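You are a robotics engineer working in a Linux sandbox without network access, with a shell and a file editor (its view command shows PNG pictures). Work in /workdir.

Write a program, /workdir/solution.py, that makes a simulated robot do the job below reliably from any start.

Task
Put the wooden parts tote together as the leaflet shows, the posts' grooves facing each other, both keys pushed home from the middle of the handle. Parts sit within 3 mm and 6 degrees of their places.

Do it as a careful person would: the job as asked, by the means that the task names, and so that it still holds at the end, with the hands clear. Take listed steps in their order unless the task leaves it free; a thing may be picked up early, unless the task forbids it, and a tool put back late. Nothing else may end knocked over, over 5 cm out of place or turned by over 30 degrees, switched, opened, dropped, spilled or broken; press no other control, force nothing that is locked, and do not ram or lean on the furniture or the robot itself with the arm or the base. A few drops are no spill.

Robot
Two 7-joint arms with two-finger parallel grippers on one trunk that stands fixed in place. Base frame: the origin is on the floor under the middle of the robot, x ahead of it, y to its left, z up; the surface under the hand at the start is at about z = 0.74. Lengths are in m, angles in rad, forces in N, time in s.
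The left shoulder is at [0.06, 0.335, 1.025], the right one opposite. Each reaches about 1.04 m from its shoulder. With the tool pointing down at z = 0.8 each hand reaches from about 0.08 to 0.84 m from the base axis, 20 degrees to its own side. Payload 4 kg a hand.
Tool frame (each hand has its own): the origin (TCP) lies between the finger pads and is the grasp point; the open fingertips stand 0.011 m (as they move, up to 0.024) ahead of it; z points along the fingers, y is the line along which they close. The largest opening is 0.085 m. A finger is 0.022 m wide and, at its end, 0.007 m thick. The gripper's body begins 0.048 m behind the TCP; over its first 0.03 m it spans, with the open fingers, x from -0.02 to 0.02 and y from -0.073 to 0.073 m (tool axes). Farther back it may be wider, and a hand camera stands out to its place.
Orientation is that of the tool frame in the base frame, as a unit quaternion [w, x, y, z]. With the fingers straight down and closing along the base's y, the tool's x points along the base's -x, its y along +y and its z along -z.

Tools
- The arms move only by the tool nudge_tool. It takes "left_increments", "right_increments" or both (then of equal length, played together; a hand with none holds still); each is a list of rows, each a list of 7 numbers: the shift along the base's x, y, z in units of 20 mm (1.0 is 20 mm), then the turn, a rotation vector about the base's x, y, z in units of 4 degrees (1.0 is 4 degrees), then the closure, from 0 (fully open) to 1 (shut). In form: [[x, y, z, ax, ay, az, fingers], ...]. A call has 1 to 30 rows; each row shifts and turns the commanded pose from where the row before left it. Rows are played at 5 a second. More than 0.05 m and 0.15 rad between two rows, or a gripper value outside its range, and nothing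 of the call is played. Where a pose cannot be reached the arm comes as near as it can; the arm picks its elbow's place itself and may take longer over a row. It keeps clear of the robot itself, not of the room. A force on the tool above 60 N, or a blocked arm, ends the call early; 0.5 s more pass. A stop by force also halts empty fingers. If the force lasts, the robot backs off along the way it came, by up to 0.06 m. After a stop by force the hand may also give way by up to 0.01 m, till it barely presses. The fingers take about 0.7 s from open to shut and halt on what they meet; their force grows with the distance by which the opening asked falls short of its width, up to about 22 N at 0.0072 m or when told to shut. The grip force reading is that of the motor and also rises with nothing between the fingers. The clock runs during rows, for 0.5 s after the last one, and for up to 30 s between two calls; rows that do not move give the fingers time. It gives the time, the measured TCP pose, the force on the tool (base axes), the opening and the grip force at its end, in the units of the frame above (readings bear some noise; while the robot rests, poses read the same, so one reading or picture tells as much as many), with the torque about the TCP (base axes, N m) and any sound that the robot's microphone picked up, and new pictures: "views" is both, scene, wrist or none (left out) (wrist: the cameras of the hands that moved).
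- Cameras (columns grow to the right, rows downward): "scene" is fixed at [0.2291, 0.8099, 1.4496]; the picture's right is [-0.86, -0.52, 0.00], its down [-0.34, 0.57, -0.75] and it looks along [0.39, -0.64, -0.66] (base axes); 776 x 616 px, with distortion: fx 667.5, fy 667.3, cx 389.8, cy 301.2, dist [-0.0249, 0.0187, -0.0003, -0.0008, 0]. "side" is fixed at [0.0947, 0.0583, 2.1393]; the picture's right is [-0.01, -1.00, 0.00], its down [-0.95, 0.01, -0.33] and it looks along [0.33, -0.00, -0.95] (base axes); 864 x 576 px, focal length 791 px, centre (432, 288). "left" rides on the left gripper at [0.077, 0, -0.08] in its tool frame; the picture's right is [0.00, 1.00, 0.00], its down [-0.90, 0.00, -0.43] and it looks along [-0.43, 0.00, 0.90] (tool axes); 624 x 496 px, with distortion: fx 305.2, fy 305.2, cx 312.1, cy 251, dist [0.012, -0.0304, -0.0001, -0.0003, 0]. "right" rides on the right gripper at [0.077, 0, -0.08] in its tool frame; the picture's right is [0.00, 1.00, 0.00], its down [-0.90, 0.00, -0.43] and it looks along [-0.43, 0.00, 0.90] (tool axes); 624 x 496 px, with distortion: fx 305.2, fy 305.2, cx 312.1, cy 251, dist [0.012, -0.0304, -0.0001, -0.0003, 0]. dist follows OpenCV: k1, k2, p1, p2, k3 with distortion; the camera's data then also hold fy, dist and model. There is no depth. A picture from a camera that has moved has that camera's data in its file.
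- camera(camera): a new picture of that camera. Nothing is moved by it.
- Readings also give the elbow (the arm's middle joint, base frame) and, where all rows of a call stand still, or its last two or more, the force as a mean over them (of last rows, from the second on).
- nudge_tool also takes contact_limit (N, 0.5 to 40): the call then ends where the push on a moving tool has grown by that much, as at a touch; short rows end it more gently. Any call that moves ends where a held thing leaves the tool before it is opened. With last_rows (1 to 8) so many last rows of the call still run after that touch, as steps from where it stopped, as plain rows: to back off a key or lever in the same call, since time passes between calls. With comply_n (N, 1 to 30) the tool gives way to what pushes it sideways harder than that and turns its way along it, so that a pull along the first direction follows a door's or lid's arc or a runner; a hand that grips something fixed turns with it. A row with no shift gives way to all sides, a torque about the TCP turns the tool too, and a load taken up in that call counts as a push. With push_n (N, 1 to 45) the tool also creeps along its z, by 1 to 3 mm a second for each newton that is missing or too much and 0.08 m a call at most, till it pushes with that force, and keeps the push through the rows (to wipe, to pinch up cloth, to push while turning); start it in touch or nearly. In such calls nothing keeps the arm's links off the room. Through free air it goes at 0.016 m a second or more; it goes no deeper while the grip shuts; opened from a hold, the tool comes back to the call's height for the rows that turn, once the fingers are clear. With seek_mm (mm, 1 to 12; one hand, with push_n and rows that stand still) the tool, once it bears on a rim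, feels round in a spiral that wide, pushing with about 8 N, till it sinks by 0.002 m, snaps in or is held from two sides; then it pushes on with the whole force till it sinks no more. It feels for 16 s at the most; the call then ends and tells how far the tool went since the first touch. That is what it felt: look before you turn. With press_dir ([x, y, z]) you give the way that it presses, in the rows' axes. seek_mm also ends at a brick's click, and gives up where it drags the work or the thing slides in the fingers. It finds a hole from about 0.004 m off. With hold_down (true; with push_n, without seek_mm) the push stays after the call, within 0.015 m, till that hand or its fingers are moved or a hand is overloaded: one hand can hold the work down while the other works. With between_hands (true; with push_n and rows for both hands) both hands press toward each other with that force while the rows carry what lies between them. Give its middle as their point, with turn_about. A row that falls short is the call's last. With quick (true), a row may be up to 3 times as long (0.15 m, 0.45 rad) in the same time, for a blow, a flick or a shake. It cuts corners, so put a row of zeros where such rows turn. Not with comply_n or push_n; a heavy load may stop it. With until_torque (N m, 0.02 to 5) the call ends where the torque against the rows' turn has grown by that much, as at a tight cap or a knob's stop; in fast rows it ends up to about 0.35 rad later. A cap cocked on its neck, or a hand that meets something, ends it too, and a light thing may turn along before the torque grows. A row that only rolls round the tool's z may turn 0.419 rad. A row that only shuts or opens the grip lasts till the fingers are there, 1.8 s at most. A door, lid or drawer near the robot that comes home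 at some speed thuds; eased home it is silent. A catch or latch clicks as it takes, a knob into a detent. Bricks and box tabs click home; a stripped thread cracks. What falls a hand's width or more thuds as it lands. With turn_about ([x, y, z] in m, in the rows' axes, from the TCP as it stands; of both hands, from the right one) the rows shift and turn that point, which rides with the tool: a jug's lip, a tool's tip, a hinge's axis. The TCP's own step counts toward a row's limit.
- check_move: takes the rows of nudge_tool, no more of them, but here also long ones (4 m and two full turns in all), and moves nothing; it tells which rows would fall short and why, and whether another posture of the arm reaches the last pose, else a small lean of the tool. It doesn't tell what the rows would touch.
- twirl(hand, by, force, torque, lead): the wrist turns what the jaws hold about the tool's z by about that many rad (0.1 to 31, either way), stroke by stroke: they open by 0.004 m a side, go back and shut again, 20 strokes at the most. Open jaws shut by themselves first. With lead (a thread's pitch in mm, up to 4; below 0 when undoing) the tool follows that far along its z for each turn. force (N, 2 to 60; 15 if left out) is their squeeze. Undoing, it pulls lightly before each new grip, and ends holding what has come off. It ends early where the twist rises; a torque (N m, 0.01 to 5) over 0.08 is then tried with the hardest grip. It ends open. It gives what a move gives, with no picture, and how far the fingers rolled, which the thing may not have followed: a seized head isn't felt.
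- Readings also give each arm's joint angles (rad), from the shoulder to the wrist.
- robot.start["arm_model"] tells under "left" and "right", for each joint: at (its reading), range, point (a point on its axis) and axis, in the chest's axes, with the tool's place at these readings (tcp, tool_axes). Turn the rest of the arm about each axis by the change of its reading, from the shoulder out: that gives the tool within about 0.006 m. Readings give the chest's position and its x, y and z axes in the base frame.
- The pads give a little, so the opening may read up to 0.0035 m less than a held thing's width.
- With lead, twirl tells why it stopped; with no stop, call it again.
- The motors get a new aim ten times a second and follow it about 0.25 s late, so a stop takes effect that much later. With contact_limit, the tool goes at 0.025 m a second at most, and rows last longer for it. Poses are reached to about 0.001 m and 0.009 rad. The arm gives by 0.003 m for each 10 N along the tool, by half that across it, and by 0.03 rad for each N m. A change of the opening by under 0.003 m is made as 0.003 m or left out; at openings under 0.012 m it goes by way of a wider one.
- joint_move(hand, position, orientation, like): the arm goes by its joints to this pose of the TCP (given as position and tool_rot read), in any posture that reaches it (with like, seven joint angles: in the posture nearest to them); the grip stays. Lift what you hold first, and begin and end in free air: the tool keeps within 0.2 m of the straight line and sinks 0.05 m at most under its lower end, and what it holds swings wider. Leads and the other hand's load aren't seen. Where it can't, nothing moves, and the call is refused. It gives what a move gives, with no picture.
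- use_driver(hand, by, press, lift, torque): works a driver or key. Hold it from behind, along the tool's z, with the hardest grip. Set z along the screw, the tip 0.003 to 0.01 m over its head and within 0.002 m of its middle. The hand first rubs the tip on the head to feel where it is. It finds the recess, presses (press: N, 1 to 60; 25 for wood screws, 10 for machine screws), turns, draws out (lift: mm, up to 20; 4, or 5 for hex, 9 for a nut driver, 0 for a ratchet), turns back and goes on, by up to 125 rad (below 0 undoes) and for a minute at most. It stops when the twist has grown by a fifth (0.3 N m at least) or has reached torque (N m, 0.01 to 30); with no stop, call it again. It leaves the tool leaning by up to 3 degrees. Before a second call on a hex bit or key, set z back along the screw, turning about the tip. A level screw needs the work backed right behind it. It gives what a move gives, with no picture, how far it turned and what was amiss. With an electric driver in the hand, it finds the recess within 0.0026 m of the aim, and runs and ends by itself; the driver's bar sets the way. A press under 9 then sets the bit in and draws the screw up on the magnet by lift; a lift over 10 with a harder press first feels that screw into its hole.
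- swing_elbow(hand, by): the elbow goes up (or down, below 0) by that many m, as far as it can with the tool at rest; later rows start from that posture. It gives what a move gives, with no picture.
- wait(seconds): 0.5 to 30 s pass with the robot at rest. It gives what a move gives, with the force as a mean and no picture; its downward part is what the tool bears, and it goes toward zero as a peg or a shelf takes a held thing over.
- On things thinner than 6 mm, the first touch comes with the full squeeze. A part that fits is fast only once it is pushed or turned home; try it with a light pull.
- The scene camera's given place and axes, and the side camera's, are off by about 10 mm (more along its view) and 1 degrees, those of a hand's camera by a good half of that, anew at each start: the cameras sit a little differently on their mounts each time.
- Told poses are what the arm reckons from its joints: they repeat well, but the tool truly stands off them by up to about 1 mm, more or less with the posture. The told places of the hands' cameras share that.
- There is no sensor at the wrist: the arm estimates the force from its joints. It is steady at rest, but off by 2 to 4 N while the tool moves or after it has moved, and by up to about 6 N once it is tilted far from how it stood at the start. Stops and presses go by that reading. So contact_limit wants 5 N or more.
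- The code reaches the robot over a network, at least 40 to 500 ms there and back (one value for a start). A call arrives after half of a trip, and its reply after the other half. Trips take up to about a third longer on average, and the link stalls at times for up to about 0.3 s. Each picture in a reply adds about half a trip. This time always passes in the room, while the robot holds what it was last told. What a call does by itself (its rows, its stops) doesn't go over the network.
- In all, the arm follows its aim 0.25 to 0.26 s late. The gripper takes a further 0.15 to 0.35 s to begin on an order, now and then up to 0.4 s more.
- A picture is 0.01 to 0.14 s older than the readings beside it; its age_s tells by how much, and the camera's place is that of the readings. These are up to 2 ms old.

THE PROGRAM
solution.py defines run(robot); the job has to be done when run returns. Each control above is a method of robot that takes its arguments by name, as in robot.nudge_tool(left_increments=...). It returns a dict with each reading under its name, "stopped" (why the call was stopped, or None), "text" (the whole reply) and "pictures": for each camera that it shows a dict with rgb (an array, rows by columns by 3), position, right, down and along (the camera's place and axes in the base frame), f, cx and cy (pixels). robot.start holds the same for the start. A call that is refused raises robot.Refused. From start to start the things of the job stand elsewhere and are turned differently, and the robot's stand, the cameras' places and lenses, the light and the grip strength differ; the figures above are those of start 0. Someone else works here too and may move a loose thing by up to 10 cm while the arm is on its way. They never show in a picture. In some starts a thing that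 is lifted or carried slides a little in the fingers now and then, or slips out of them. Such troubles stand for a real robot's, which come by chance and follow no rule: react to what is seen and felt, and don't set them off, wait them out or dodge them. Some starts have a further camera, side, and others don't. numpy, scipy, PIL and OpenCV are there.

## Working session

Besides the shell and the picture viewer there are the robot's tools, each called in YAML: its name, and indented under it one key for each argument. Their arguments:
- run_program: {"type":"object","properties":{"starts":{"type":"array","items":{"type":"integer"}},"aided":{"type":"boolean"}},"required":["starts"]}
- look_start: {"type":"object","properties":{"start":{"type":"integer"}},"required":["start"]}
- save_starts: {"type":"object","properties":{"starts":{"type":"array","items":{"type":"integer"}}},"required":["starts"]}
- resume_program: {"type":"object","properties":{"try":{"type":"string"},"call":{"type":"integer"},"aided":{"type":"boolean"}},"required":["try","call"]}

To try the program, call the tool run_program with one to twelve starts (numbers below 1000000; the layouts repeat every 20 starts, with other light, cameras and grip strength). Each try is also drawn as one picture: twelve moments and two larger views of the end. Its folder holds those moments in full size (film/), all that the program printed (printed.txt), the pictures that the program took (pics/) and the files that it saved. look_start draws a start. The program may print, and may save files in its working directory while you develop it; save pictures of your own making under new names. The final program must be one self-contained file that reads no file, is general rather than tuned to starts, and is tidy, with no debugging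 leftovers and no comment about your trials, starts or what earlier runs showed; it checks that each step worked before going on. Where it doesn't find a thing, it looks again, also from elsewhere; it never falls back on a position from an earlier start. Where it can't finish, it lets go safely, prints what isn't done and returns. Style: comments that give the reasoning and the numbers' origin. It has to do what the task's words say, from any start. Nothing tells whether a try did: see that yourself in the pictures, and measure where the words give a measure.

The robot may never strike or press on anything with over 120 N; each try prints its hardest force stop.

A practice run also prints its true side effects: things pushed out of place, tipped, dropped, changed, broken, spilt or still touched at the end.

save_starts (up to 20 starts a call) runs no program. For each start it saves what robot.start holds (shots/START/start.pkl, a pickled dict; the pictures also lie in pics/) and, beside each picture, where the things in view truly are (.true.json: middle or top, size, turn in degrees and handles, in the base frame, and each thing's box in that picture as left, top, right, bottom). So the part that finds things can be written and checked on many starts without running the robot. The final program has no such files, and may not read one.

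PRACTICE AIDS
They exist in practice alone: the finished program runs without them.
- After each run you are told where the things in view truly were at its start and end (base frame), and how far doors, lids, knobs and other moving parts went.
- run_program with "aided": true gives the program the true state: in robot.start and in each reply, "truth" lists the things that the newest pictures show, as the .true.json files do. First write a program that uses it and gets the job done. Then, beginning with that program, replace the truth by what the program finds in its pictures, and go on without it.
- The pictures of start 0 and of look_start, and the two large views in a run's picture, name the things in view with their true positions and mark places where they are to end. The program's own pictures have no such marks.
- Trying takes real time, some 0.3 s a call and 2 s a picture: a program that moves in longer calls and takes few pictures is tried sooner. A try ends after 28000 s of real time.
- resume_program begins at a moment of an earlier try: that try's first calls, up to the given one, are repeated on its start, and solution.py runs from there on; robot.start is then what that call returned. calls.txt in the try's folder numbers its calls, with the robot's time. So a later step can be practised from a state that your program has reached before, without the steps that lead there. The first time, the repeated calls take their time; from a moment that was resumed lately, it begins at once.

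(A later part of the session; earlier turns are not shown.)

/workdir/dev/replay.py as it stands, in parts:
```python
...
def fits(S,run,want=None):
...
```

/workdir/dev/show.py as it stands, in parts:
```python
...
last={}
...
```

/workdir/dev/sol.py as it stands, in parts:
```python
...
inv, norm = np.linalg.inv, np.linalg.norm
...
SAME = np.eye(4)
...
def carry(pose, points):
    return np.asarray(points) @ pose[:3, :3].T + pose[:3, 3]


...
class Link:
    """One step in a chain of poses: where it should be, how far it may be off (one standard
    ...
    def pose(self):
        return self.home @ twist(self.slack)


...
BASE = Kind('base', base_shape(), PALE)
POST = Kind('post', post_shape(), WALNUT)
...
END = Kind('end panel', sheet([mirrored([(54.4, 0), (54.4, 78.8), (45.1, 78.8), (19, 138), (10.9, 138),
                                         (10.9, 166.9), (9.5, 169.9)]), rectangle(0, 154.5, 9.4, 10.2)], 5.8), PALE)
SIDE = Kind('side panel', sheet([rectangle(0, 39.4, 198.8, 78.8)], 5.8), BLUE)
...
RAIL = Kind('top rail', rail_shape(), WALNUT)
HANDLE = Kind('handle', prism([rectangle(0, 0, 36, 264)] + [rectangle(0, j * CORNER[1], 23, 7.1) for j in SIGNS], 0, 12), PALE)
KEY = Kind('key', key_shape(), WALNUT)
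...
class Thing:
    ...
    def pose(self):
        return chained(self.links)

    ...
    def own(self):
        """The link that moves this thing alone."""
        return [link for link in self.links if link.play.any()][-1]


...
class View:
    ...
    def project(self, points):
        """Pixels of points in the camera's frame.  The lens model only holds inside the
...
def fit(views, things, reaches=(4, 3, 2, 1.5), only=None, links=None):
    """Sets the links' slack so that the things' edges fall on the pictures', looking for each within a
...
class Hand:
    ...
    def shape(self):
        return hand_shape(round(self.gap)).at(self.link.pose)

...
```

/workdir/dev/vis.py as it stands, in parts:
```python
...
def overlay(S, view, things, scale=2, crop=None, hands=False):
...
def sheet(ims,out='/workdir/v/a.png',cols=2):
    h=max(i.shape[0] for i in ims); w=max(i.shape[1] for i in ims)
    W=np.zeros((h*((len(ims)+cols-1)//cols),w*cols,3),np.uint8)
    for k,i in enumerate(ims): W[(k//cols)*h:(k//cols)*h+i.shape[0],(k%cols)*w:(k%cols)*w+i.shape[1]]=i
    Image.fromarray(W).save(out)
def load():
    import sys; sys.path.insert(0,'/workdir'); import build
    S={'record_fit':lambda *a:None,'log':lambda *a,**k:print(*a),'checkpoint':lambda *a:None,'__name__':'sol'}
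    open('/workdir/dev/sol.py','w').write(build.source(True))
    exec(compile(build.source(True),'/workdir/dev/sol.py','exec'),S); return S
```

View /workdir/v/a.png

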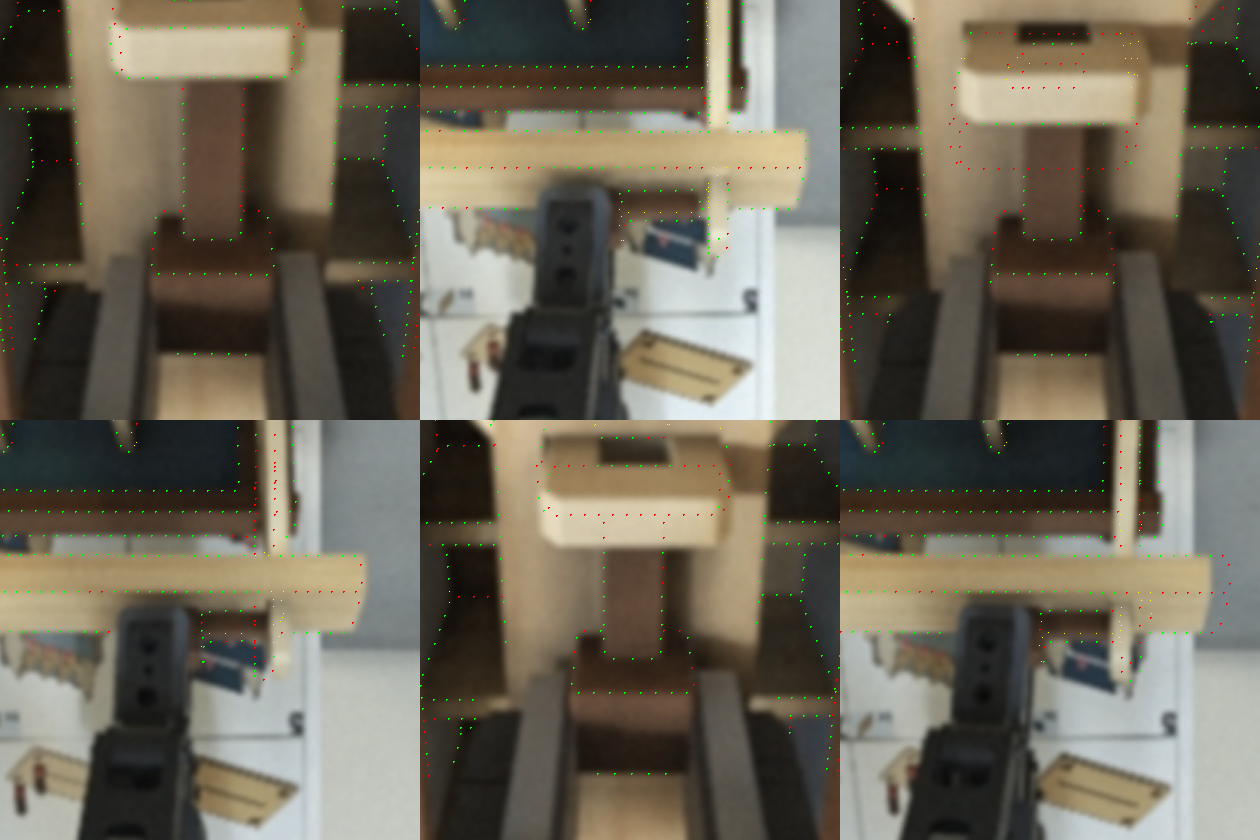

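```bash
cd /workdir/runs; n=$(grep 'PLAN handle' 011_start5/log.txt | head -1 | awk '{print $1}'); awk -v n=$n '$1>=n && $1<=n+45' 011_start5/log.txt | grep -E 'PLAN|pushed|seen|observe|stopped|SOUND|watch' | cut -c1-170; grep -h -E 'SITS' 011_start5/log.txt | cut -c1-100; grep -n -B3 -A3 'upper arm' 011_start5/log.txt | grep 'play\|raised' | head -6 | cut -c1-200;  grep -A22 'TEXT' 011_start5/log.txt | head -14 | tail -9; echo; grep -B3 -A3 'upper arm' 011_start18/log.txt | grep 'play\|raised' | head -6 | cut -c1-200; grep -A22 'TEXT' 011_start18/log.txt | head -14 | tail -9
```

```text
 408  805.5 PLAN handle [0. 0.] left from [-155.    0.] tool z [ 0.  0. -1.] y [-1.  0.  0.] at [ 0.  0. 19.]
 418  828.4   watch 14 doubt [0.24, 0.69] [-156.    3.  192.]
 421  835.9   observe 0.89 moved [-0.5 -0.   0.1] [ 0.3  0.1 -0.2] base [-0.11  0.2 ]
 424  838.5   observe 0.86 moved [ 0.2 -0.  -0.1] [-0.1 -0.   0. ] base [-0.08  0.15]
 427  844.3    play left 7 {'contact_limit': 6} err [ 0.2 -0.5  4.6] 0.26 F [-1.   0.3  0.3] gap 36.0 swivel -10 roll 52 stopped in row 7 (left hand): the force on the to
 427  844.3   pushed to 4 [[-0.08, -0.51, 4.37], [0.34, -0.51, 4.79]] [-1.   0.3  0.3] True
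 429  844.3   observe 0.87 moved [ 0.2 -0.   0. ] [ 0.2 -0.1  0. ] base [-0.09  0.09]
 429  844.3   seen [[0.12, -0.32, 32.09], [0.43, -0.32, 32.33]]
 433  847.5   observe 0.87 moved [-0.  0.  0.] [0.1 0.  0. ] base [-0.09  0.13]
 436  853.3    play left 7 {'contact_limit': 6} err [ 0.1 -0.5  4.3] 0.11 F [-1.4 -0.4  0.4] gap 36.0 swivel -10 roll 52 stopped in row 7 (left hand): the force on the to
 436  853.3   pushed to 4 [[-0.02, -0.53, 4.17], [0.28, -0.53, 4.35]] [-1.4 -0.4  0.4] True
 438  853.3   observe 0.86 moved [ 0. -0. -0.] [-0.1 -0.   0. ] base [-0.13  0.17]
 438  853.3   seen [[0.13, -0.05, 32.1], [0.34, -0.05, 32.36]]
 442  856.6   observe 0.87 moved [-0. -0. -0.] [ 0. -0.  0.] base [-0.06  0.14]
 444  861.2    play left 7 {'contact_limit': 6} err [ 0.1 -0.6  4.4] 0.08 F [-0.5 -0.1 -0.4] gap 36.0 swivel -11 roll 52 stopped in row 7 (left hand): the force on the to
 444  861.2   pushed to 4 [[0.03, -1.08, 4.27], [0.18, -1.08, 4.48]] [-0.5 -0.1 -0.4] True
 446  861.2   observe 0.86 moved [-0.   0.   0.1] [-0.1 -0.   0. ] base [-0.09  0.13]
 446  861.2   seen [[0.19, -0.65, 32.11], [0.39, -0.65, 32.33]]
 450  864.5   observe 0.89 moved [ 0.1 -0.  -0.1] [-0.  -0.1  0. ] base [-0.07  0.12]
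 453  870.2   pushed to 4 [[-0.11, -0.45, 4.11], [0.09, -0.45, 4.39]] [-2.1 -1.2  3.6] False
  52  130.4   SITS 0.96 0.55 0.45 [-0.6   0.16 -0.5 ] [ 0.17  0.41 -0.06]
  75  168.7   SITS 0.98 0.4 0.36 [-0.48 -0.23 -0.19] [-0.24  0.14  0.23]
 103  220.7   SITS 0.93 0.62 1.02 [-0.25 -0.25 -0.42] [ 0.16  0.03 -1.01]
 128  258.5   SITS 0.9 1.0 0.51 [-0.52  0.12 -0.88] [-0.04  0.08 -0.5 ]
 158  311.8   SITS 0.92 0.61 0.58 [-0.53  0.15  0.54] [-0.06  0.58 -0.02]
 184  364.9   SITS 0.91 0.79 0.23 [-0.96 -0.14 -0.39] [-0.14  0.19  0.01]
 209  410.4   SITS 0.9 0.68 0.39 [ 0.44  0.18 -0.47] [-0.03 -0.   -0.39]
 239  473.5   SITS 1.0 0.35 0.28 [ 0.12 -0.37  0.05] [-0.04 -0.06 -0.27]
 267  532.8   SITS 0.98 0.69 0.24 [ 0.53 -0.34  0.26] [-0.02  0.03  0.24]
 295  590.5   SITS 0.96 0.67 0.3 [-0.45  0.45  0.39] [0.17 0.08 0.23]
 323  647.4   SITS 0.94 0.5 0.26 [-0.3  -0.38  0.28] [-0.03  0.24 -0.09]
 350  704.2   SITS 0.97 0.57 0.43 [-0.56  0.07  0.34] [-0.07  0.23 -0.35]
 381  763.3   SITS 0.92 0.52 0.9 [-0.51 -0.25  0.11] [ 0.03  0.9  -0.08]
 408  805.5   SITS 0.98 0.27 0.14 [ 0.1   0.25 -0.06] [ 0.01 -0.14 -0.01]
685: 476  896.4    play right 19  err [ 15.  153.6 -14.1] 36.59 F [-0.7  3.2 -0.8] gap 85.3 swivel 44 roll -18 stopped in row 13 (right hand): the arm was blocked (upper arm on something outside); the
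687- 477  897.4    play left 1 {'contact_limit': 20} err [ 0.7  0.5 -0.2] 0.0 F [-1.6 -1.  -1.2] gap 36.0 swivel -10 roll 52 
688- 478  898.3    play right 1 {'contact_limit': 20} err [0. 0. 0.] 0.0 F [-0.9  3.3 -0.7] gap 85.3 swivel 44 roll -18 
689- 479  899.9    play left 4  err [ 0.   0.2 -0.9] 0.16 F [-1.7 -1.9 -0.7] gap 36.0 swivel -11 roll 53 
797: 539  970.8    play right 19  err [ 27.6 169.3 -13.1] 38.25 F [-1.4  2.5 -0.8] gap 85.3 swivel 50 roll -10 stopped in row 13 (right hand): the arm was blocked (upper arm on something outside); the
799- 540  971.7    play left 1 {'contact_limit': 20} err [ 0.  -0.1  0. ] 0.0 F [-1.9 -1.7 -1.5] gap 36.0 swivel -11 roll 52 
left_finger_gap: 0.036
left_finger_force: 34.8
left_joint angles: [0.452, 0.754, -0.222, 1.005, 0.152, 1.391, 0.93]
left_elbow: [0.3209, 0.2091, 1.3319]
right_position: [0.395, -0.2455, 1.0559]
right_tool_rot: [-0.072, 0.859, 0.48
 476  896.4    play right 19  err [ 15.  153.6 -14.1] 36.59 F [-0.7  3.2 -0.8] gap 85.3 swivel 44 roll -18 stopped in row 13 (right hand): the arm was blocked (upper arm on something outside); the commanded pose is now the measured one
 476  896.4 TROUBLE stopped in row 13 (right hand): the arm was blocked (upper arm on something outside); the commanded pose is now the measured one
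 477  897.4    play left 1 {'contact_limit': 20} err [ 0.7  0.5 -0.2] 0.0 F [-1.6 -1.  -1.2] gap 36.0 swivel -10 roll 52 

 551 1012.9    play right 17  err [-5.3 17.4  5.7] 3.3 F [ 2.1 -0.4  0.6] gap 85.1 swivel 48 roll -48 stopped in row 16 (right hand): the arm was blocked (upper arm on something outside); the commande
 552 1013.7    play left 1 {'contact_limit': 20} err [0.5 0.3 0.3] 0.0 F [-3.1  0.9  0.2] gap 56.3 swivel -8 roll 35 
 553 1014.9    play right 1 {'contact_limit': 20} err [-3.9 12.  -1.8] 1.52 F [ 0.8 -1.1  2.8] gap 85.1 swivel 48 roll -45 
 578 1059.3    play right 20  err [-24.  121.5   0.1] 16.15 F [0.2 0.5 1.8] gap 85.1 swivel 41 roll 18 stopped in row 15 (right hand): the arm was blocked (upper arm on something outside); the command
 579 1060.1    play left 1 {'contact_limit': 20} err [-0.1  0.  -0.1] 0.0 F [-3.5  0.4  0.1] gap 48.0 swivel 0 roll 116 
 580 1060.9    play right 1 {'contact_limit': 20} err [0. 0. 0.] 0.0 F [0.2 0.5 2. ] gap 85.1 swivel 41 roll 18 
left_finger_gap: 0.0563
left_finger_force: 0.1
left_joint angles: [0.679, 0.719, -0.178, 1.302, 0.393, 1.468, 0.635]
left_elbow: [0.279, 0.161, 1.342]
right_position: [0.3747, -0.3324, 1.0757]
right_tool_rot: [0.027, 0.707, 0.707
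 551 1012.9    play right 17  err [-5.3 17.4  5.7] 3.3 F [ 2.1 -0.4  0.6] gap 85.1 swivel 48 roll -48 stopped in row 16 (right hand): the arm was blocked (upper arm on something outside); the commanded pose is now the measured one
 551 1012.9 TROUBLE stopped in row 16 (right hand): the arm was blocked (upper arm on something outside); the commanded pose is now the measured one
 552 1013.7    play left 1 {'contact_limit': 20} err [0.5 0.3 0.3] 0.0 F [-3.1  0.9  0.2] gap 56.3 swivel -8 roll 35 
```

```bash
cd /workdir/dev; cat > h1.py <<'E'
import vis,replay,numpy as np,sys
S=vis.load(); globals().update({k:v for k,v in S.items() if k[:2]!='__'})
np.set_printoptions(suppress=True,linewidth=200)
run=sys.argv[1]; calls=list(map(int,sys.argv[2:])); last={}
for n,o in replay.fits(S,run,lambda n:n in calls): last[n]=o
for n in calls:
    views,things,reaches,only=last[n]
    base=[t for t in things if t.kind is BASE][0]
    def rep(tag):
        out=[]
        for t in things:
            if t.seat and t.kind is END: out.append(('E',carry(inv(base.pose)@t.pose,(0,0,168))[:2].round(1).tolist()))
            if t.seat and t.kind is POST: out.append(('P',carry(inv(base.pose)@t.pose,(0,0,105))[:2].round(1).tolist()))
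            if t.kind in(HANDLE,KEY) and t.pose[2,3]>850: out.append((t.kind.name,carry(inv(base.pose)@t.pose,(0,0,0)).round(1).tolist()))
        print(n,tag,*out)
    fit(views,things); rep('tight')
    for t in things:
        if t.seat:
            p={POST:(.3,.3,.1,1,1,.8),END:(.5,.5,.1,.1,1.2,.4),SIDE:(.5,.5,.1,.1,1.2,.3),RAIL:(1.5,1,.15,.05,1,.5),HANDLE:(.8,3,.15,.1,.5,.3)}.get(t.kind)
            if p: t.own.play=Link(SAME,p).play
    fit(views,things,(10,8,6,4,3,2,2,1.5)); rep('loose')
E
python3 h1.py 011_start5 421 424 429 433 438 446; python3 h1.py 011_start2 476 479 484 488 494 498;  python3 show.py 011_start5 1.3 0 429 >/dev/null
```

```text
421 tight ('P', [-60.2, -104.9]) ('P', [-60.1, 105.2]) ('P', [59.9, 105.2]) ('P', [59.8, -105.5]) ('E', [0.4, -105.1]) ('E', [0.4, 99.2]) ('handle', [0.3, 2.8, 199.9])
421 loose ('P', [-60.4, -105.1]) ('P', [-59.9, 105.3]) ('P', [59.8, 105.2]) ('P', [60.9, -106.1]) ('E', [0.5, -105.2]) ('E', [0.1, 98.3]) ('handle', [0.4, 2.7, 200.0])
424 tight ('P', [-60.3, -104.8]) ('P', [-60.2, 105.2]) ('P', [59.9, 105.3]) ('P', [59.9, -105.1]) ('E', [0.4, -105.1]) ('E', [0.4, 99.2]) ('handle', [0.2, -3.3, 191.0])
424 loose ('P', [-60.4, -104.8]) ('P', [-59.9, 105.4]) ('P', [59.8, 105.3]) ('P', [60.1, -105.7]) ('E', [0.4, -105.3]) ('E', [0.1, 98.4]) ('handle', [0.3, -3.4, 191.1])
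429 tight ('P', [-60.2, -104.7]) ('P', [-60.3, 105.3]) ('P', [59.9, 105.3]) ('P', [59.9, -105.2]) ('E', [0.4, -105.3]) ('E', [0.4, 99.0]) ('handle', [0.7, -3.5, 188.2])
429 loose ('P', [-60.3, -104.8]) ('P', [-60.0, 105.4]) ('P', [60.0, 105.5]) ('P', [60.5, -105.8]) ('E', [0.4, -105.4]) ('E', [0.2, 98.1]) ('handle', [0.8, -3.5, 188.2])
433 tight ('P', [-60.3, -104.7]) ('P', [-60.2, 105.2]) ('P', [59.9, 105.3]) ('P', [59.8, -105.5]) ('E', [0.4, -105.0]) ('E', [0.5, 99.3]) ('handle', [0.5, -3.5, 191.0])
433 loose ('P', [-60.4, -104.8]) ('P', [-60.0, 105.4]) ('P', [59.8, 105.2]) ('P', [59.7, -106.0]) ('E', [0.4, -105.2]) ('E', [0.1, 98.4]) ('handle', [0.5, -3.7, 191.0])
438 tight ('P', [-60.2, -104.8]) ('P', [-60.2, 105.2]) ('P', [59.9, 105.3]) ('P', [59.9, -105.3]) ('E', [0.4, -105.4]) ('E', [0.4, 98.8]) ('handle', [0.7, -3.4, 188.2])
438 loose ('P', [-60.4, -104.8]) ('P', [-60.0, 105.3]) ('P', [60.1, 105.4]) ('P', [60.7, -106.1]) ('E', [0.5, -105.6]) ('E', [-0.1, 97.8]) ('handle', [0.7, -3.5, 188.2])
446 tight ('P', [-60.2, -104.7]) ('P', [-60.2, 105.2]) ('P', [59.9, 105.2]) ('P', [59.8, -105.4]) ('E', [0.4, -105.6]) ('E', [0.5, 98.9]) ('handle', [0.7, -4.0, 188.2])
446 loose ('P', [-60.3, -104.8]) ('P', [-60.0, 105.3]) ('P', [60.1, 105.2]) ('P', [60.6, -106.4]) ('E', [0.5, -105.8]) ('E', [0.1, 98.0]) ('handle', [0.8, -4.2, 188.2])
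476 tight ('P', [-59.9, -104.9]) ('P', [-60.0, 104.8]) ('P', [60.1, 105.2]) ('P', [59.9, -105.1]) ('E', [-0.1, -105.1]) ('E', [-0.1, 105.3]) ('handle', [-0.3, 0.1, 156.1]) ('key', [-0.4, 65.4, 169.6])
476 loose ('P', [-59.6, -105.2]) ('P', [-60.1, 104.8]) ('P', [60.4, 105.1]) ('P', [59.8, -105.1]) ('E', [-0.1, -105.1]) ('E', [0.0, 105.3]) ('handle', [-0.3, 0.0, 156.1]) ('key', [-0.3, 65.4, 169.6])
479 tight ('P', [-59.7, -104.8]) ('P', [-60.0, 105.1]) ('P', [60.3, 105.5]) ('P', [60.0, -105.0]) ('E', [-0.0, -104.9]) ('E', [-0.1, 105.4]) ('handle', [-0.3, 0.3, 156.1]) ('key', [0.6, 74.3, 169.7])
479 loose ('P', [-59.4, -105.0]) ('P', [-59.9, 105.2]) ('P', [60.5, 105.6]) ('P', [60.0, -105.0]) ('E', [-0.1, -104.9]) ('E', [-0.0, 105.5]) ('handle', [-0.3, 0.4, 156.1]) ('key', [0.6, 74.4, 169.7])
484 tight ('P', [-59.3, -104.4]) ('P', [-60.3, 106.6]) ('P', [60.4, 106.6]) ('P', [60.1, -104.8]) ('E', [-0.1, -106.4]) ('E', [-0.5, 104.5]) ('handle', [0.4, 2.5, 155.9]) ('key', [0.6, 84.6, 168.8])
484 loose ('P', [-58.4, -103.9]) ('P', [-60.9, 108.0]) ('P', [60.4, 108.3]) ('P', [60.7, -103.7]) ('E', [-0.0, -99.8]) ('E', [0.5, 111.0]) ('handle', [0.3, 4.8, 156.0]) ('key', [0.7, 85.2, 168.8])
488 tight ('P', [-60.2, -105.2]) ('P', [-59.8, 104.5]) ('P', [60.0, 104.4]) ('P', [59.5, -105.8]) ('E', [-0.3, -107.9]) ('E', [-0.2, 104.1]) ('handle', [-0.2, 2.3, 156.2]) ('key', [0.0, 75.4, 168.7])
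488 loose ('P', [-60.1, -106.0]) ('P', [-59.8, 104.1]) ('P', [60.9, 103.7]) ('P', [59.0, -106.5]) ('E', [-0.2, -108.7]) ('E', [-0.1, 104.0]) ('handle', [0.0, 2.2, 156.1]) ('key', [0.1, 75.3, 168.7])
494 tight ('P', [-59.2, -104.3]) ('P', [-60.3, 106.6]) ('P', [60.3, 105.8]) ('P', [60.2, -104.6]) ('E', [-0.4, -107.4]) ('E', [-0.2, 104.3]) ('handle', [-0.0, 2.6, 156.0]) ('key', [0.5, 84.5, 168.8])
494 loose ('P', [-58.3, -103.9]) ('P', [-60.5, 108.2]) ('P', [60.1, 108.7]) ('P', [60.8, -103.5]) ('E', [-0.0, -99.8]) ('E', [0.1, 110.9]) ('handle', [-0.1, 4.8, 156.1]) ('key', [0.5, 85.2, 168.7])
498 tight ('P', [-60.3, -105.4]) ('P', [-59.9, 104.1]) ('P', [59.8, 103.7]) ('P', [59.5, -105.9]) ('E', [-0.4, -108.3]) ('E', [0.1, 103.0]) ('handle', [-0.4, 1.3, 156.2]) ('key', [-0.8, 74.5, 168.9])
498 loose ('P', [-60.3, -106.3]) ('P', [-60.5, 103.4]) ('P', [60.5, 103.2]) ('P', [58.9, -106.8]) ('E', [-0.2, -109.3]) ('E', [-0.6, 99.6]) ('handle', [-0.3, 1.6, 156.2]) ('key', [-0.8, 74.8, 168.9])
```

View /workdir/v/a.png

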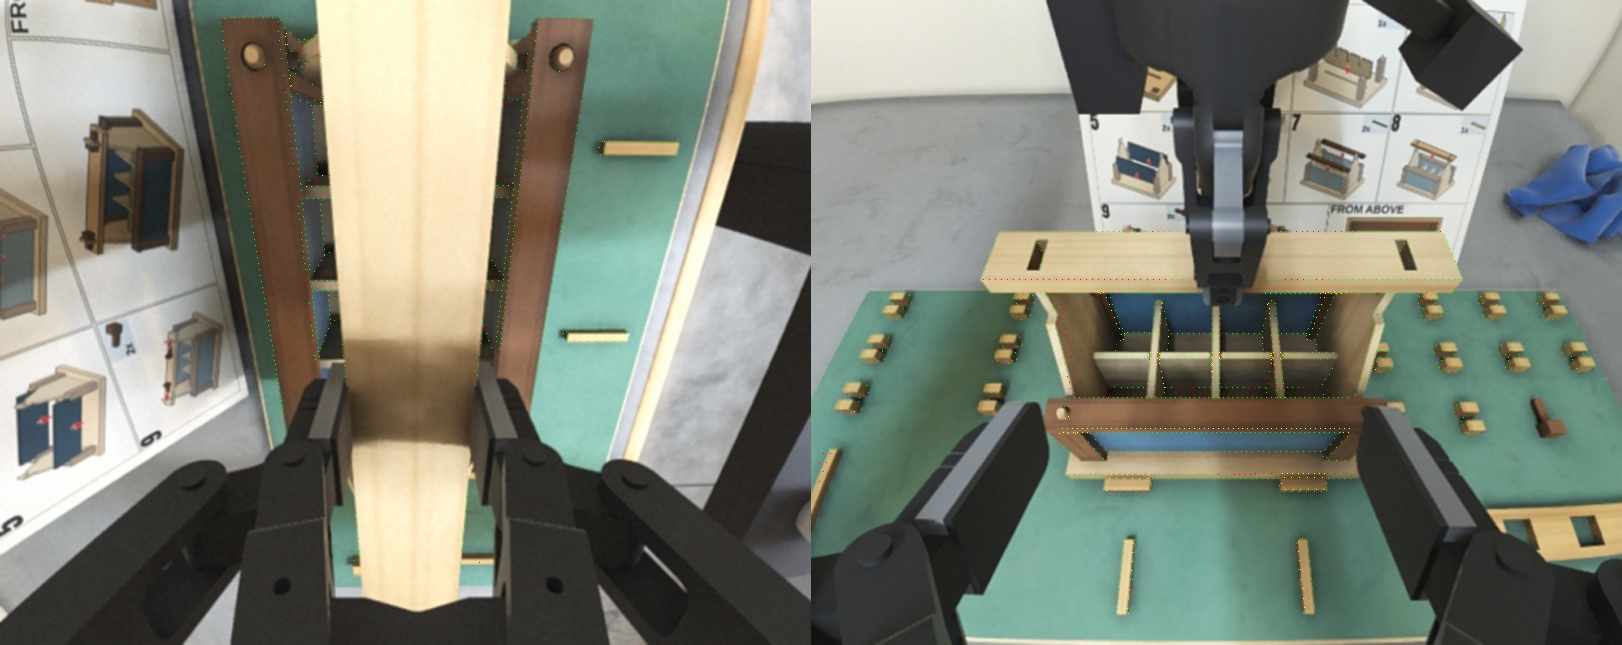

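```bash
cd /workdir/dev; cat > h2.py <<'E'
import vis,replay,numpy as np,sys
S=vis.load(); globals().update({k:v for k,v in S.items() if k[:2]!='__'})
np.set_printoptions(suppress=True,linewidth=200)
for run in sys.argv[1:]:
  prev={}
  for n,(views,things,reaches,only) in replay.fits(S,run):
    base=[t for t in things if t.kind is BASE][0]
    for t in things:
        if t.seat:
            c=t.kind.shape.corners.reshape(-1,3); d=norm(carry(t.own.pose,c)-carry(t.own.home,c),axis=1).max(); key=(t.kind.name,*t.own.home[:2,3].round().tolist())
            if abs(d-prev.get(key,1))>1.5 and max(d,prev.get(key,0))>3: print(run,n,key,round(d,1),t.own.slack[:3].round(1),np.degrees(t.own.slack[3:]).round(1)); prev[key]=d
E
python3 h2.py 011_start5 011_start18 2>&1 | head -50; cd ../runs; n=$(grep 'would not' 011_start18/log.txt | head -1 | awk '{print $1}'); awk -v n=$n '$1>=n-62 && $1<=n-35' 011_start18/log.txt | grep -E 'PLAN|pushed|seen|observe|SOUND|watch' | cut -c1-170;  grep -h -E 'PLAN|TROUBLE|SOUND|FOUND|LAY' 011_start18/log.txt | tail -22 | cut -c1-150
```

```text
011_start5 338 ('short divider', 0.0, -51.0) 4.6 [-0.3  0.  -0. ] [ 0.  -0.7 -3.8]
011_start5 341 ('short divider', 0.0, -51.0) 0.3 [-0.3 -0.1  0. ] [ 0.   0.1 -0.1]
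011_start5 424 ('end panel', 0.0, 105.0) 5.9 [ 1.5  0.4 -0. ] [-0.   1.5  0.3]
011_start5 550 ('short divider', 0.0, 51.0) 5.4 [ 0.8 -0.6 -0. ] [ 0.   2.2 -2.3]
011_start5 573 ('short divider', 0.0, 51.0) 3.3 [ 0.1 -0.4 -0. ] [ 0.   0.4 -2.8]
011_start5 577 ('short divider', 0.0, 51.0) 1.0 [-0.3  0.5  0. ] [-0.  -0.2  0.3]
011_start5 615 ('short divider', 0.0, 51.0) 5.2 [ 0.9 -0.  -0. ] [-0.   3.1 -1.2]
011_start5 620 ('short divider', 0.0, 51.0) 3.2 [-0.1 -0.4 -0. ] [ 0.   0.6 -2.7]
011_start5 624 ('short divider', 0.0, 51.0) 0.9 [-0.3  0.4  0. ] [-0.  -0.2  0.3]
011_start5 679 ('short divider', 0.0, 51.0) 5.0 [ 1.2 -0.5 -0. ] [ 0.   3.  -0.7]
011_start5 688 ('short divider', 0.0, 51.0) 2.6 [ 0.1 -0.4 -0. ] [ 0.   0.2 -2.4]
011_start18 616 ('handle', 0.0, 0.0) 3.7 [0.9 3.6 0. ] [-0.  0. -0.]
 334  652.2   observe 0.88 moved [-0.2  0.3 -0.4] [-0.2  0.6 -0. ] base [ 0.1  -0.01]
 337  654.3   observe 0.88 moved [-0.1  0.  -0.1] [ 0.  -0.1 -0. ] base [ 0.12 -0.  ]
 341  660.6   pushed to 4 [[0.36, -0.21, -0.36], [0.11, -0.21, -0.37]] [ 0.9 -0.1  0.5] False
 342  666.6   pushed to 81.5 [[0.6, -0.15, -0.14], [0.35, -0.15, 0.08]] [ 1.3 -1.5  3.3] True
 344  666.6   observe 0.95 moved [ 0.4  0.1 -1.2] [0.1 0.5 0.1] base [ 0.12 -0.09]
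 344  666.6   seen [[0.7, -1.08, 0.46], [0.34, -1.07, 1.68]]
 348  673.3   observe 0.88 moved [-0.3 -0.1  1.4] [-0.1 -0.4 -0.1] base [0.13 0.02]
 351  678.4   pushed to 4 [[0.17, -0.52, 0.15], [-0.12, -0.52, 0.38]] [0.1 0.3 0.5] False
 352  684.9   pushed to 81.5 [[-0.12, -0.33, -0.45], [0.48, -0.33, -0.22]] [2.3 0.2 3.5] True
 354  684.9   observe 0.97 moved [-0.   0.1 -1.3] [0.1 0.6 0.1] base [ 0.13 -0.09]
 354  684.9   seen [[0.01, -1.03, 0.25], [0.49, -1.01, 1.83]]
 358  691.5   observe 0.88 moved [ 0.  -0.1  0.9] [-0.1 -0.5 -0.1] base [0.11 0.01]
  74  150.3 PLAN post [-60. 105.] right from [-130. -250.] tool z [ 0.  0. -1.] y [1. 0. 0.] at [ 0.  0. 90.]
  98  196.0 PLAN post [ -60. -105.] right from [-130. -190.] tool z [ 0.  0. -1.] y [1. 0. 0.] at [ 0.  0. 90.]
 122  232.6 PLAN long divider [0. 0.] left from [100. 285.] tool z [ 0.  0. -1.] y [1. 0. 0.] at [ 0.  0. 62.]
 152  283.6 PLAN end panel [  0. 105.] right from [ 100. -345.] tool z [ 0.    0.41 -0.91] y [1. 0. 0.] at [  0.  -5. 167.]
 179  336.2 PLAN end panel [   0. -105.] right from [ 100. -205.] tool z [ 0.  0. -1.] y [1. 0. 0.] at [  0.   0. 164.]
 205  383.7 PLAN side panel [60.  0.] left from [-10. 285.] tool z [ 0.  0. -1.] y [1. 0. 0.] at [ 0.  0. 74.]
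 234  440.5 PLAN side panel [-60.   0.] left from [ 45. 285.] tool z [ 0.  0. -1.] y [1. 0. 0.] at [ 0.  0. 74.]
 262  495.3 PLAN short divider [ 0. 51.] right from [ -30. -205.] tool z [ 0.    0.21 -0.98] y [1. 0. 0.] at [  0. -38.  67.]
 291  557.1 PLAN short divider [  0. -51.] right from [  35. -345.] tool z [ 0.   -0.21 -0.98] y [-1.  0.  0.] at [ 0. 38. 67.]
 319  613.8 PLAN short divider [0. 0.] right from [  35. -205.] tool z [ 0.  0. -1.] y [-1.  0.  0.] at [ 0. 19. 65.]
 394  760.8 TROUBLE the short divider would not go in
 462  872.4 TROUBLE the short divider would not go in
 493  914.5 PLAN top rail [60.  0.] left from [-80. 285.] tool z [ 0.   -0.21 -0.98] y [1. 0. 0.] at [ 0.  2. 22.]
 522  961.1 PLAN top rail [-60.   0.] left from [-140.  285.] tool z [ 0.   -0.41 -0.91] y [1. 0. 0.] at [ 0.  5. 22.]
 549 1006.9 PLAN handle [0. 0.] left from [-155.    0.] tool z [ 0.    0.21 -0.98] y [-1.  0.  0.] at [ 0. -2. 21.]
 551 1012.9 TROUBLE stopped in row 16 (right hand): the arm was blocked (upper arm on something outside); the commanded pose is now the measured one
 553 1014.9 PLAN handle [0. 0.] left from [-155.    0.] tool z [ 0.    0.21 -0.98] y [-1.  0.  0.] at [ 0. -2. 21.]
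 578 1059.3 TROUBLE stopped in row 15 (right hand): the arm was blocked (upper arm on something outside); the commanded pose is now the measured one
 592 1085.4 FOUND key [ -44.8 -304.    -0.2] up [ 0.   -0.01  1.  ] heading 178
 592 1085.4 PLAN key [  0. 102.] right from [ -45. -304.] tool z [ 0.    0.21 -0.98] y [-1.  0.  0.] at [  0. -20.  29.]
 616 1131.7 TROUBLE the key has slid too far in the fingers
 618 1134.9 LAY right [ -46. -304.   -2.] up [-0.   -0.01  1.  ]
```

```bash
cd /workdir/dev; cat > h3.py <<'E'
import vis,replay,numpy as np,sys
S=vis.load(); globals().update({k:v for k,v in S.items() if k[:2]!='__'})
np.set_printoptions(suppress=True,linewidth=200)
ims=[]
for n,(views,things,reaches,only) in replay.fits(S,'011_start5',lambda n:n==421):
    base=[t for t in things if t.kind is BASE][0]
    e=[t for t in things if t.kind is END and t.own.home[1,3]>0][0]
    print(e.own.slack)
    def crop(v):
        c=v.project(carry(inv(v.pose)@base.pose,(0,105,130))); u,w=np.clip(c,60,np.array(v.size)-60); return vis.overlay(S,v,things,3.4,(u-60,w-60,u+60,w+60))
    ims+=[crop(v) for v in views]
    for r in (4,3,2,1.5): fit(views,things,(r,)); print(e.own.slack)
    ims+=[crop(v) for v in views]
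vis.sheet(ims,cols=2)
E
python3 h3.py
```

```text
[0. 0. 0. 0. 0. 0.]
[ 1.30848496  0.4724216  -0.02179344 -0.00015412  0.01970058  0.00937633]
[ 1.80357521  0.34765103 -0.02617809  0.00001554  0.02327749  0.0098238 ]
[ 1.71181163  0.42859436 -0.01883607 -0.00001843  0.02445767  0.00692347]
[ 1.50959035  0.38208684 -0.01613945 -0.00004759  0.02541072  0.00505957]
```

View /workdir/v/a.png

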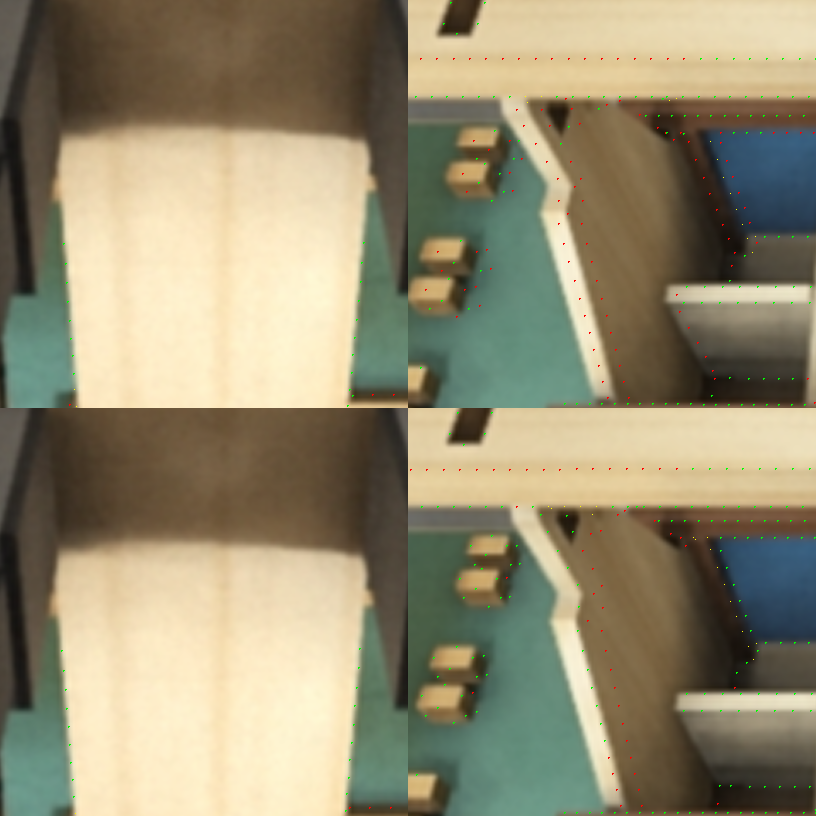

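```bash
cd /workdir && wc -l src/*.py && ls runs | tail -20 && cat src/00_geometry.py
```

```text
   213 src/00_geometry.py
   147 src/10_kit.py
   321 src/20_vision.py
   166 src/25_loose.py
   213 src/30_arm.py
   324 src/40_cell.py
   584 src/50_job.py
  1968 total
002_start4
003_start9
004_start9
005_start9
006_start9
007_start1
007_start2
008_start1
009_start1
010_start1
011_start13
011_start18
011_start2
011_start4
011_start5
011_start8
"""Builds the wooden parts tote in the leaflet's order, with two arms.

The kit is known as a set of solids.  The hands' cameras are calibrated on it, and every
part is found, and then set into its joint, by fitting the edges of those solids to the
pictures: one hand carries the part while the other holds its camera on the joint.

Lengths are in mm.  A pose is a 4 x 4 matrix; unless said otherwise, in the robot's base frame.
"""
import functools
import itertools
from collections import namedtuple

import cv2
import numpy as np
from scipy.spatial import cKDTree
from scipy.spatial.transform import Rotation

inv, norm = np.linalg.inv, np.linalg.norm
X, Y, Z = np.eye(3)
SAME = np.eye(4)


class Trouble(Exception):
    """A step went wrong; the message says how."""


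# ---------------------------------------------------------------- poses

def unit(v):
    return v / np.maximum(norm(v, axis=-1, keepdims=True), 1e-12)


def twist(v):
    """The pose made of a shift v[:3] and a rotation vector v[3:]."""
    pose = np.eye(4)
    pose[:3, :3] = cv2.Rodrigues(np.array(v[3:], float))[0]
    pose[:3, 3] = v[:3]
    return pose


def untwist(pose):
    return np.r_[pose[:3, 3], Rotation.from_matrix(pose[:3, :3]).as_rotvec()]


def shift(x=0, y=0, z=0):
    pose = np.eye(4)
    pose[:3, 3] = x, y, z
    return pose


def turn(axis, degrees, about=(0, 0, 0)):
    pose = twist(np.r_[0, 0, 0, unit(axis) * np.radians(degrees)])
    pose[:3, 3] = about - pose[:3, :3] @ about
    return pose


def frame(origin, y, z):
    """The pose with the given z axis and a y axis as near as can be to the given one."""
    pose = shift(*origin)
    x = unit(np.cross(y, z))
    pose[:3, :3] = np.c_[x, np.cross(unit(z), x), unit(z)]
    return pose


def carry(pose, points):
    return np.asarray(points) @ pose[:3, :3].T + pose[:3, 3]


def apart(a, b):
    """How far two poses are from each other, in mm and in degrees."""
    v = untwist(inv(a) @ b)
    return norm(v[:3]), np.degrees(norm(v[3:]))


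def line(a, b, step=25, angle=7):
    """Evenly spaced poses from a (left out) to b."""
    length, degrees = apart(a, b)
    n = int(max(1, np.ceil(length / step), np.ceil(degrees / angle)))
    v = untwist(inv(a) @ b)
    return [a @ twist(v * k / n) for k in range(1, n + 1)]


# ---------------------------------------------------------------- solids

class Shape:
    """Edges, to be seen in pictures; convex blocks and points along their edges, to keep clear of.

    A block has eight corners and three pairs of opposite faces.  A face is a plane
    (n, d) with n . p + d > 0 outside.
    """

    def __init__(self, edges, corners, faces, points):
        self.edges = np.reshape(edges, (-1, 2, 3))
        self.corners = np.reshape(corners, (-1, 8, 3))
        self.faces = np.reshape(faces, (-1, 6, 4))
        self.points = np.reshape(points, (-1, 3))

    def at(self, pose):
        return Shape(carry(pose, self.edges), carry(pose, self.corners), self.faces @ inv(pose), carry(pose, self.points))

    def with_edges(self, edges=()):
        return Shape(edges, self.corners, self.faces, self.points)

    def grown(self, by):
        """The blocks alone, each of their faces moved outward."""
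        corners = self.corners + 1.7 * by * unit(self.corners - self.corners.mean(1, keepdims=True))
        return Shape([], corners, self.faces - (0, 0, 0, by), self.points)

    def bounds(self):
        return self.corners.min(1), self.corners.max(1)

    def distance(self, points, horizon):
        """Each point's distance from the blocks (below 0 inside), up to the horizon."""
        low, high = self.bounds
        out = np.full(len(points), float(horizon))
        blocks = np.flatnonzero(((points.max(0) > low - horizon) & (points.min(0) < high + horizon)).all(1))
        near = np.ones((len(points), len(blocks)), bool)
        for k in range(3):
            near &= points[:, k, None] > low[blocks, k] - horizon
            near &= points[:, k, None] < high[blocks, k] + horizon
        i, j = np.nonzero(near)
        faces = self.faces[blocks[j]]
        out_by = np.einsum('nfk,nk->nf', faces[..., :3], points[i]) + faces[..., 3]
        out_by = np.maximum(out_by[:, ::2], out_by[:, 1::2])
        np.minimum.at(out, i, norm(np.maximum(out_by, 0), axis=1) + np.minimum(out_by.max(1), 0))
        return out


def join(*shapes):
    return Shape(*(np.concatenate([getattr(s, name) for s in shapes]) for name in ('edges', 'corners', 'faces', 'points')))


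def prism(loops, low, high):
    """The outline loops[0] in x and y, less the holes loops[1:], from z = low to high."""
    sides = [(a, b) for loop in loops for a, b in zip(loop, loop[1:] + loop[:1])]
    edges = [e for a, b in sides
             for e in ([(*a, low), (*b, low)], [(*a, high), (*b, high)], [(*a, low), (*a, high)])]
    corners, faces = [], []
    levels = sorted({round(y, 6) for loop in loops for _, y in loop})
    # Between two levels that have a corner on them the outline falls into trapezoids.
    for y0, y1 in zip(levels, levels[1:]):
        middle = (y0 + y1) / 2
        cuts = []
        for a, b in sides:
            if (a[1] - middle) * (b[1] - middle) < 0:
                slope = (b[0] - a[0]) / (b[1] - a[1])
                cuts.append((a[0] + slope * (middle - a[1]), slope))
        cuts.sort()
        for (x0, k0), (x1, k1) in zip(cuts[::2], cuts[1::2]):
            corners.append([(x + k * (y - middle), y, z)
                            for x, k in ((x0, k0), (x1, k1)) for y in (y0, y1) for z in (low, high)])
            planes = np.array([[-1, k0, 0, x0 - k0 * middle], [1, -k1, 0, k1 * middle - x1],
                               [0, -1, 0, y0], [0, 1, 0, -y1], [0, 0, -1, low], [0, 0, 1, -high]])
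            faces.append(planes / norm(planes[:, :3], axis=1, keepdims=True))
    # With points 6 mm apart along the edges, no panel is thin enough to pass between them.
    points = np.concatenate([np.linspace(a, b, int(norm(np.subtract(b, a)) / 6) + 2) for a, b in edges])
    return Shape(edges, corners, faces, np.unique(points.round(3), axis=0))


def rectangle(x, y, width, length):
    return [(x + i * width / 2, y + j * length / 2) for i, j in ((-1, -1), (1, -1), (1, 1), (-1, 1))]


def circle(x, y, diameter, sides=8):
    angles = (np.arange(sides) + 0.5) * 2 * np.pi / sides
    radius = diameter / 2 / np.cos(np.pi / sides)
    return [(x + radius * np.cos(a), y + radius * np.sin(a)) for a in angles]


def mirrored(half):
    return half + [(-u, v) for u, v in half[::-1]]


def box(x, y, width, length, low, high):
    return prism([rectangle(x, y, width, length)], low, high)


def sheet(loops, thickness):
    """A plate with its outline in y and z, and its thickness along x."""
    return prism(loops, -thickness / 2, thickness / 2).at(frame((0, 0, 0), Z, X))


def clearance(moving, pose, fixed, horizon):
    """The gap between two shapes, the first at a pose.  Where two polyhedra meet, an edge of
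    one enters the other, so it is enough to try the edges of each against the other."""
    mine = carry(pose, moving.points)
    near = ((fixed.points > mine.min(0) - horizon) & (fixed.points < mine.max(0) + horizon)).all(1)
    gap = fixed.distance(mine, horizon).min()
    if near.any():
        gap = min(gap, moving.distance(carry(inv(pose), fixed.points[near]), horizon).min())
    return gap


class Link:
    """One step in a chain of poses: where it should be, how far it may be off (one standard
    deviation, in mm and degrees along its own axes), and how far it was last seen to be off."""

    def __init__(self, home, play=(0,) * 6):
        self.set(home, play)

    def set(self, home, play=(0,) * 6):
        self.home = home
        self.play = np.r_[play[:3], np.radians(play[3:])]
        self.slack = np.zeros(6)

    @property
    def pose(self):
        return self.home @ twist(self.slack)


def chained(links):
    return functools.reduce(np.matmul, [link.pose for link in links], SAME)
```

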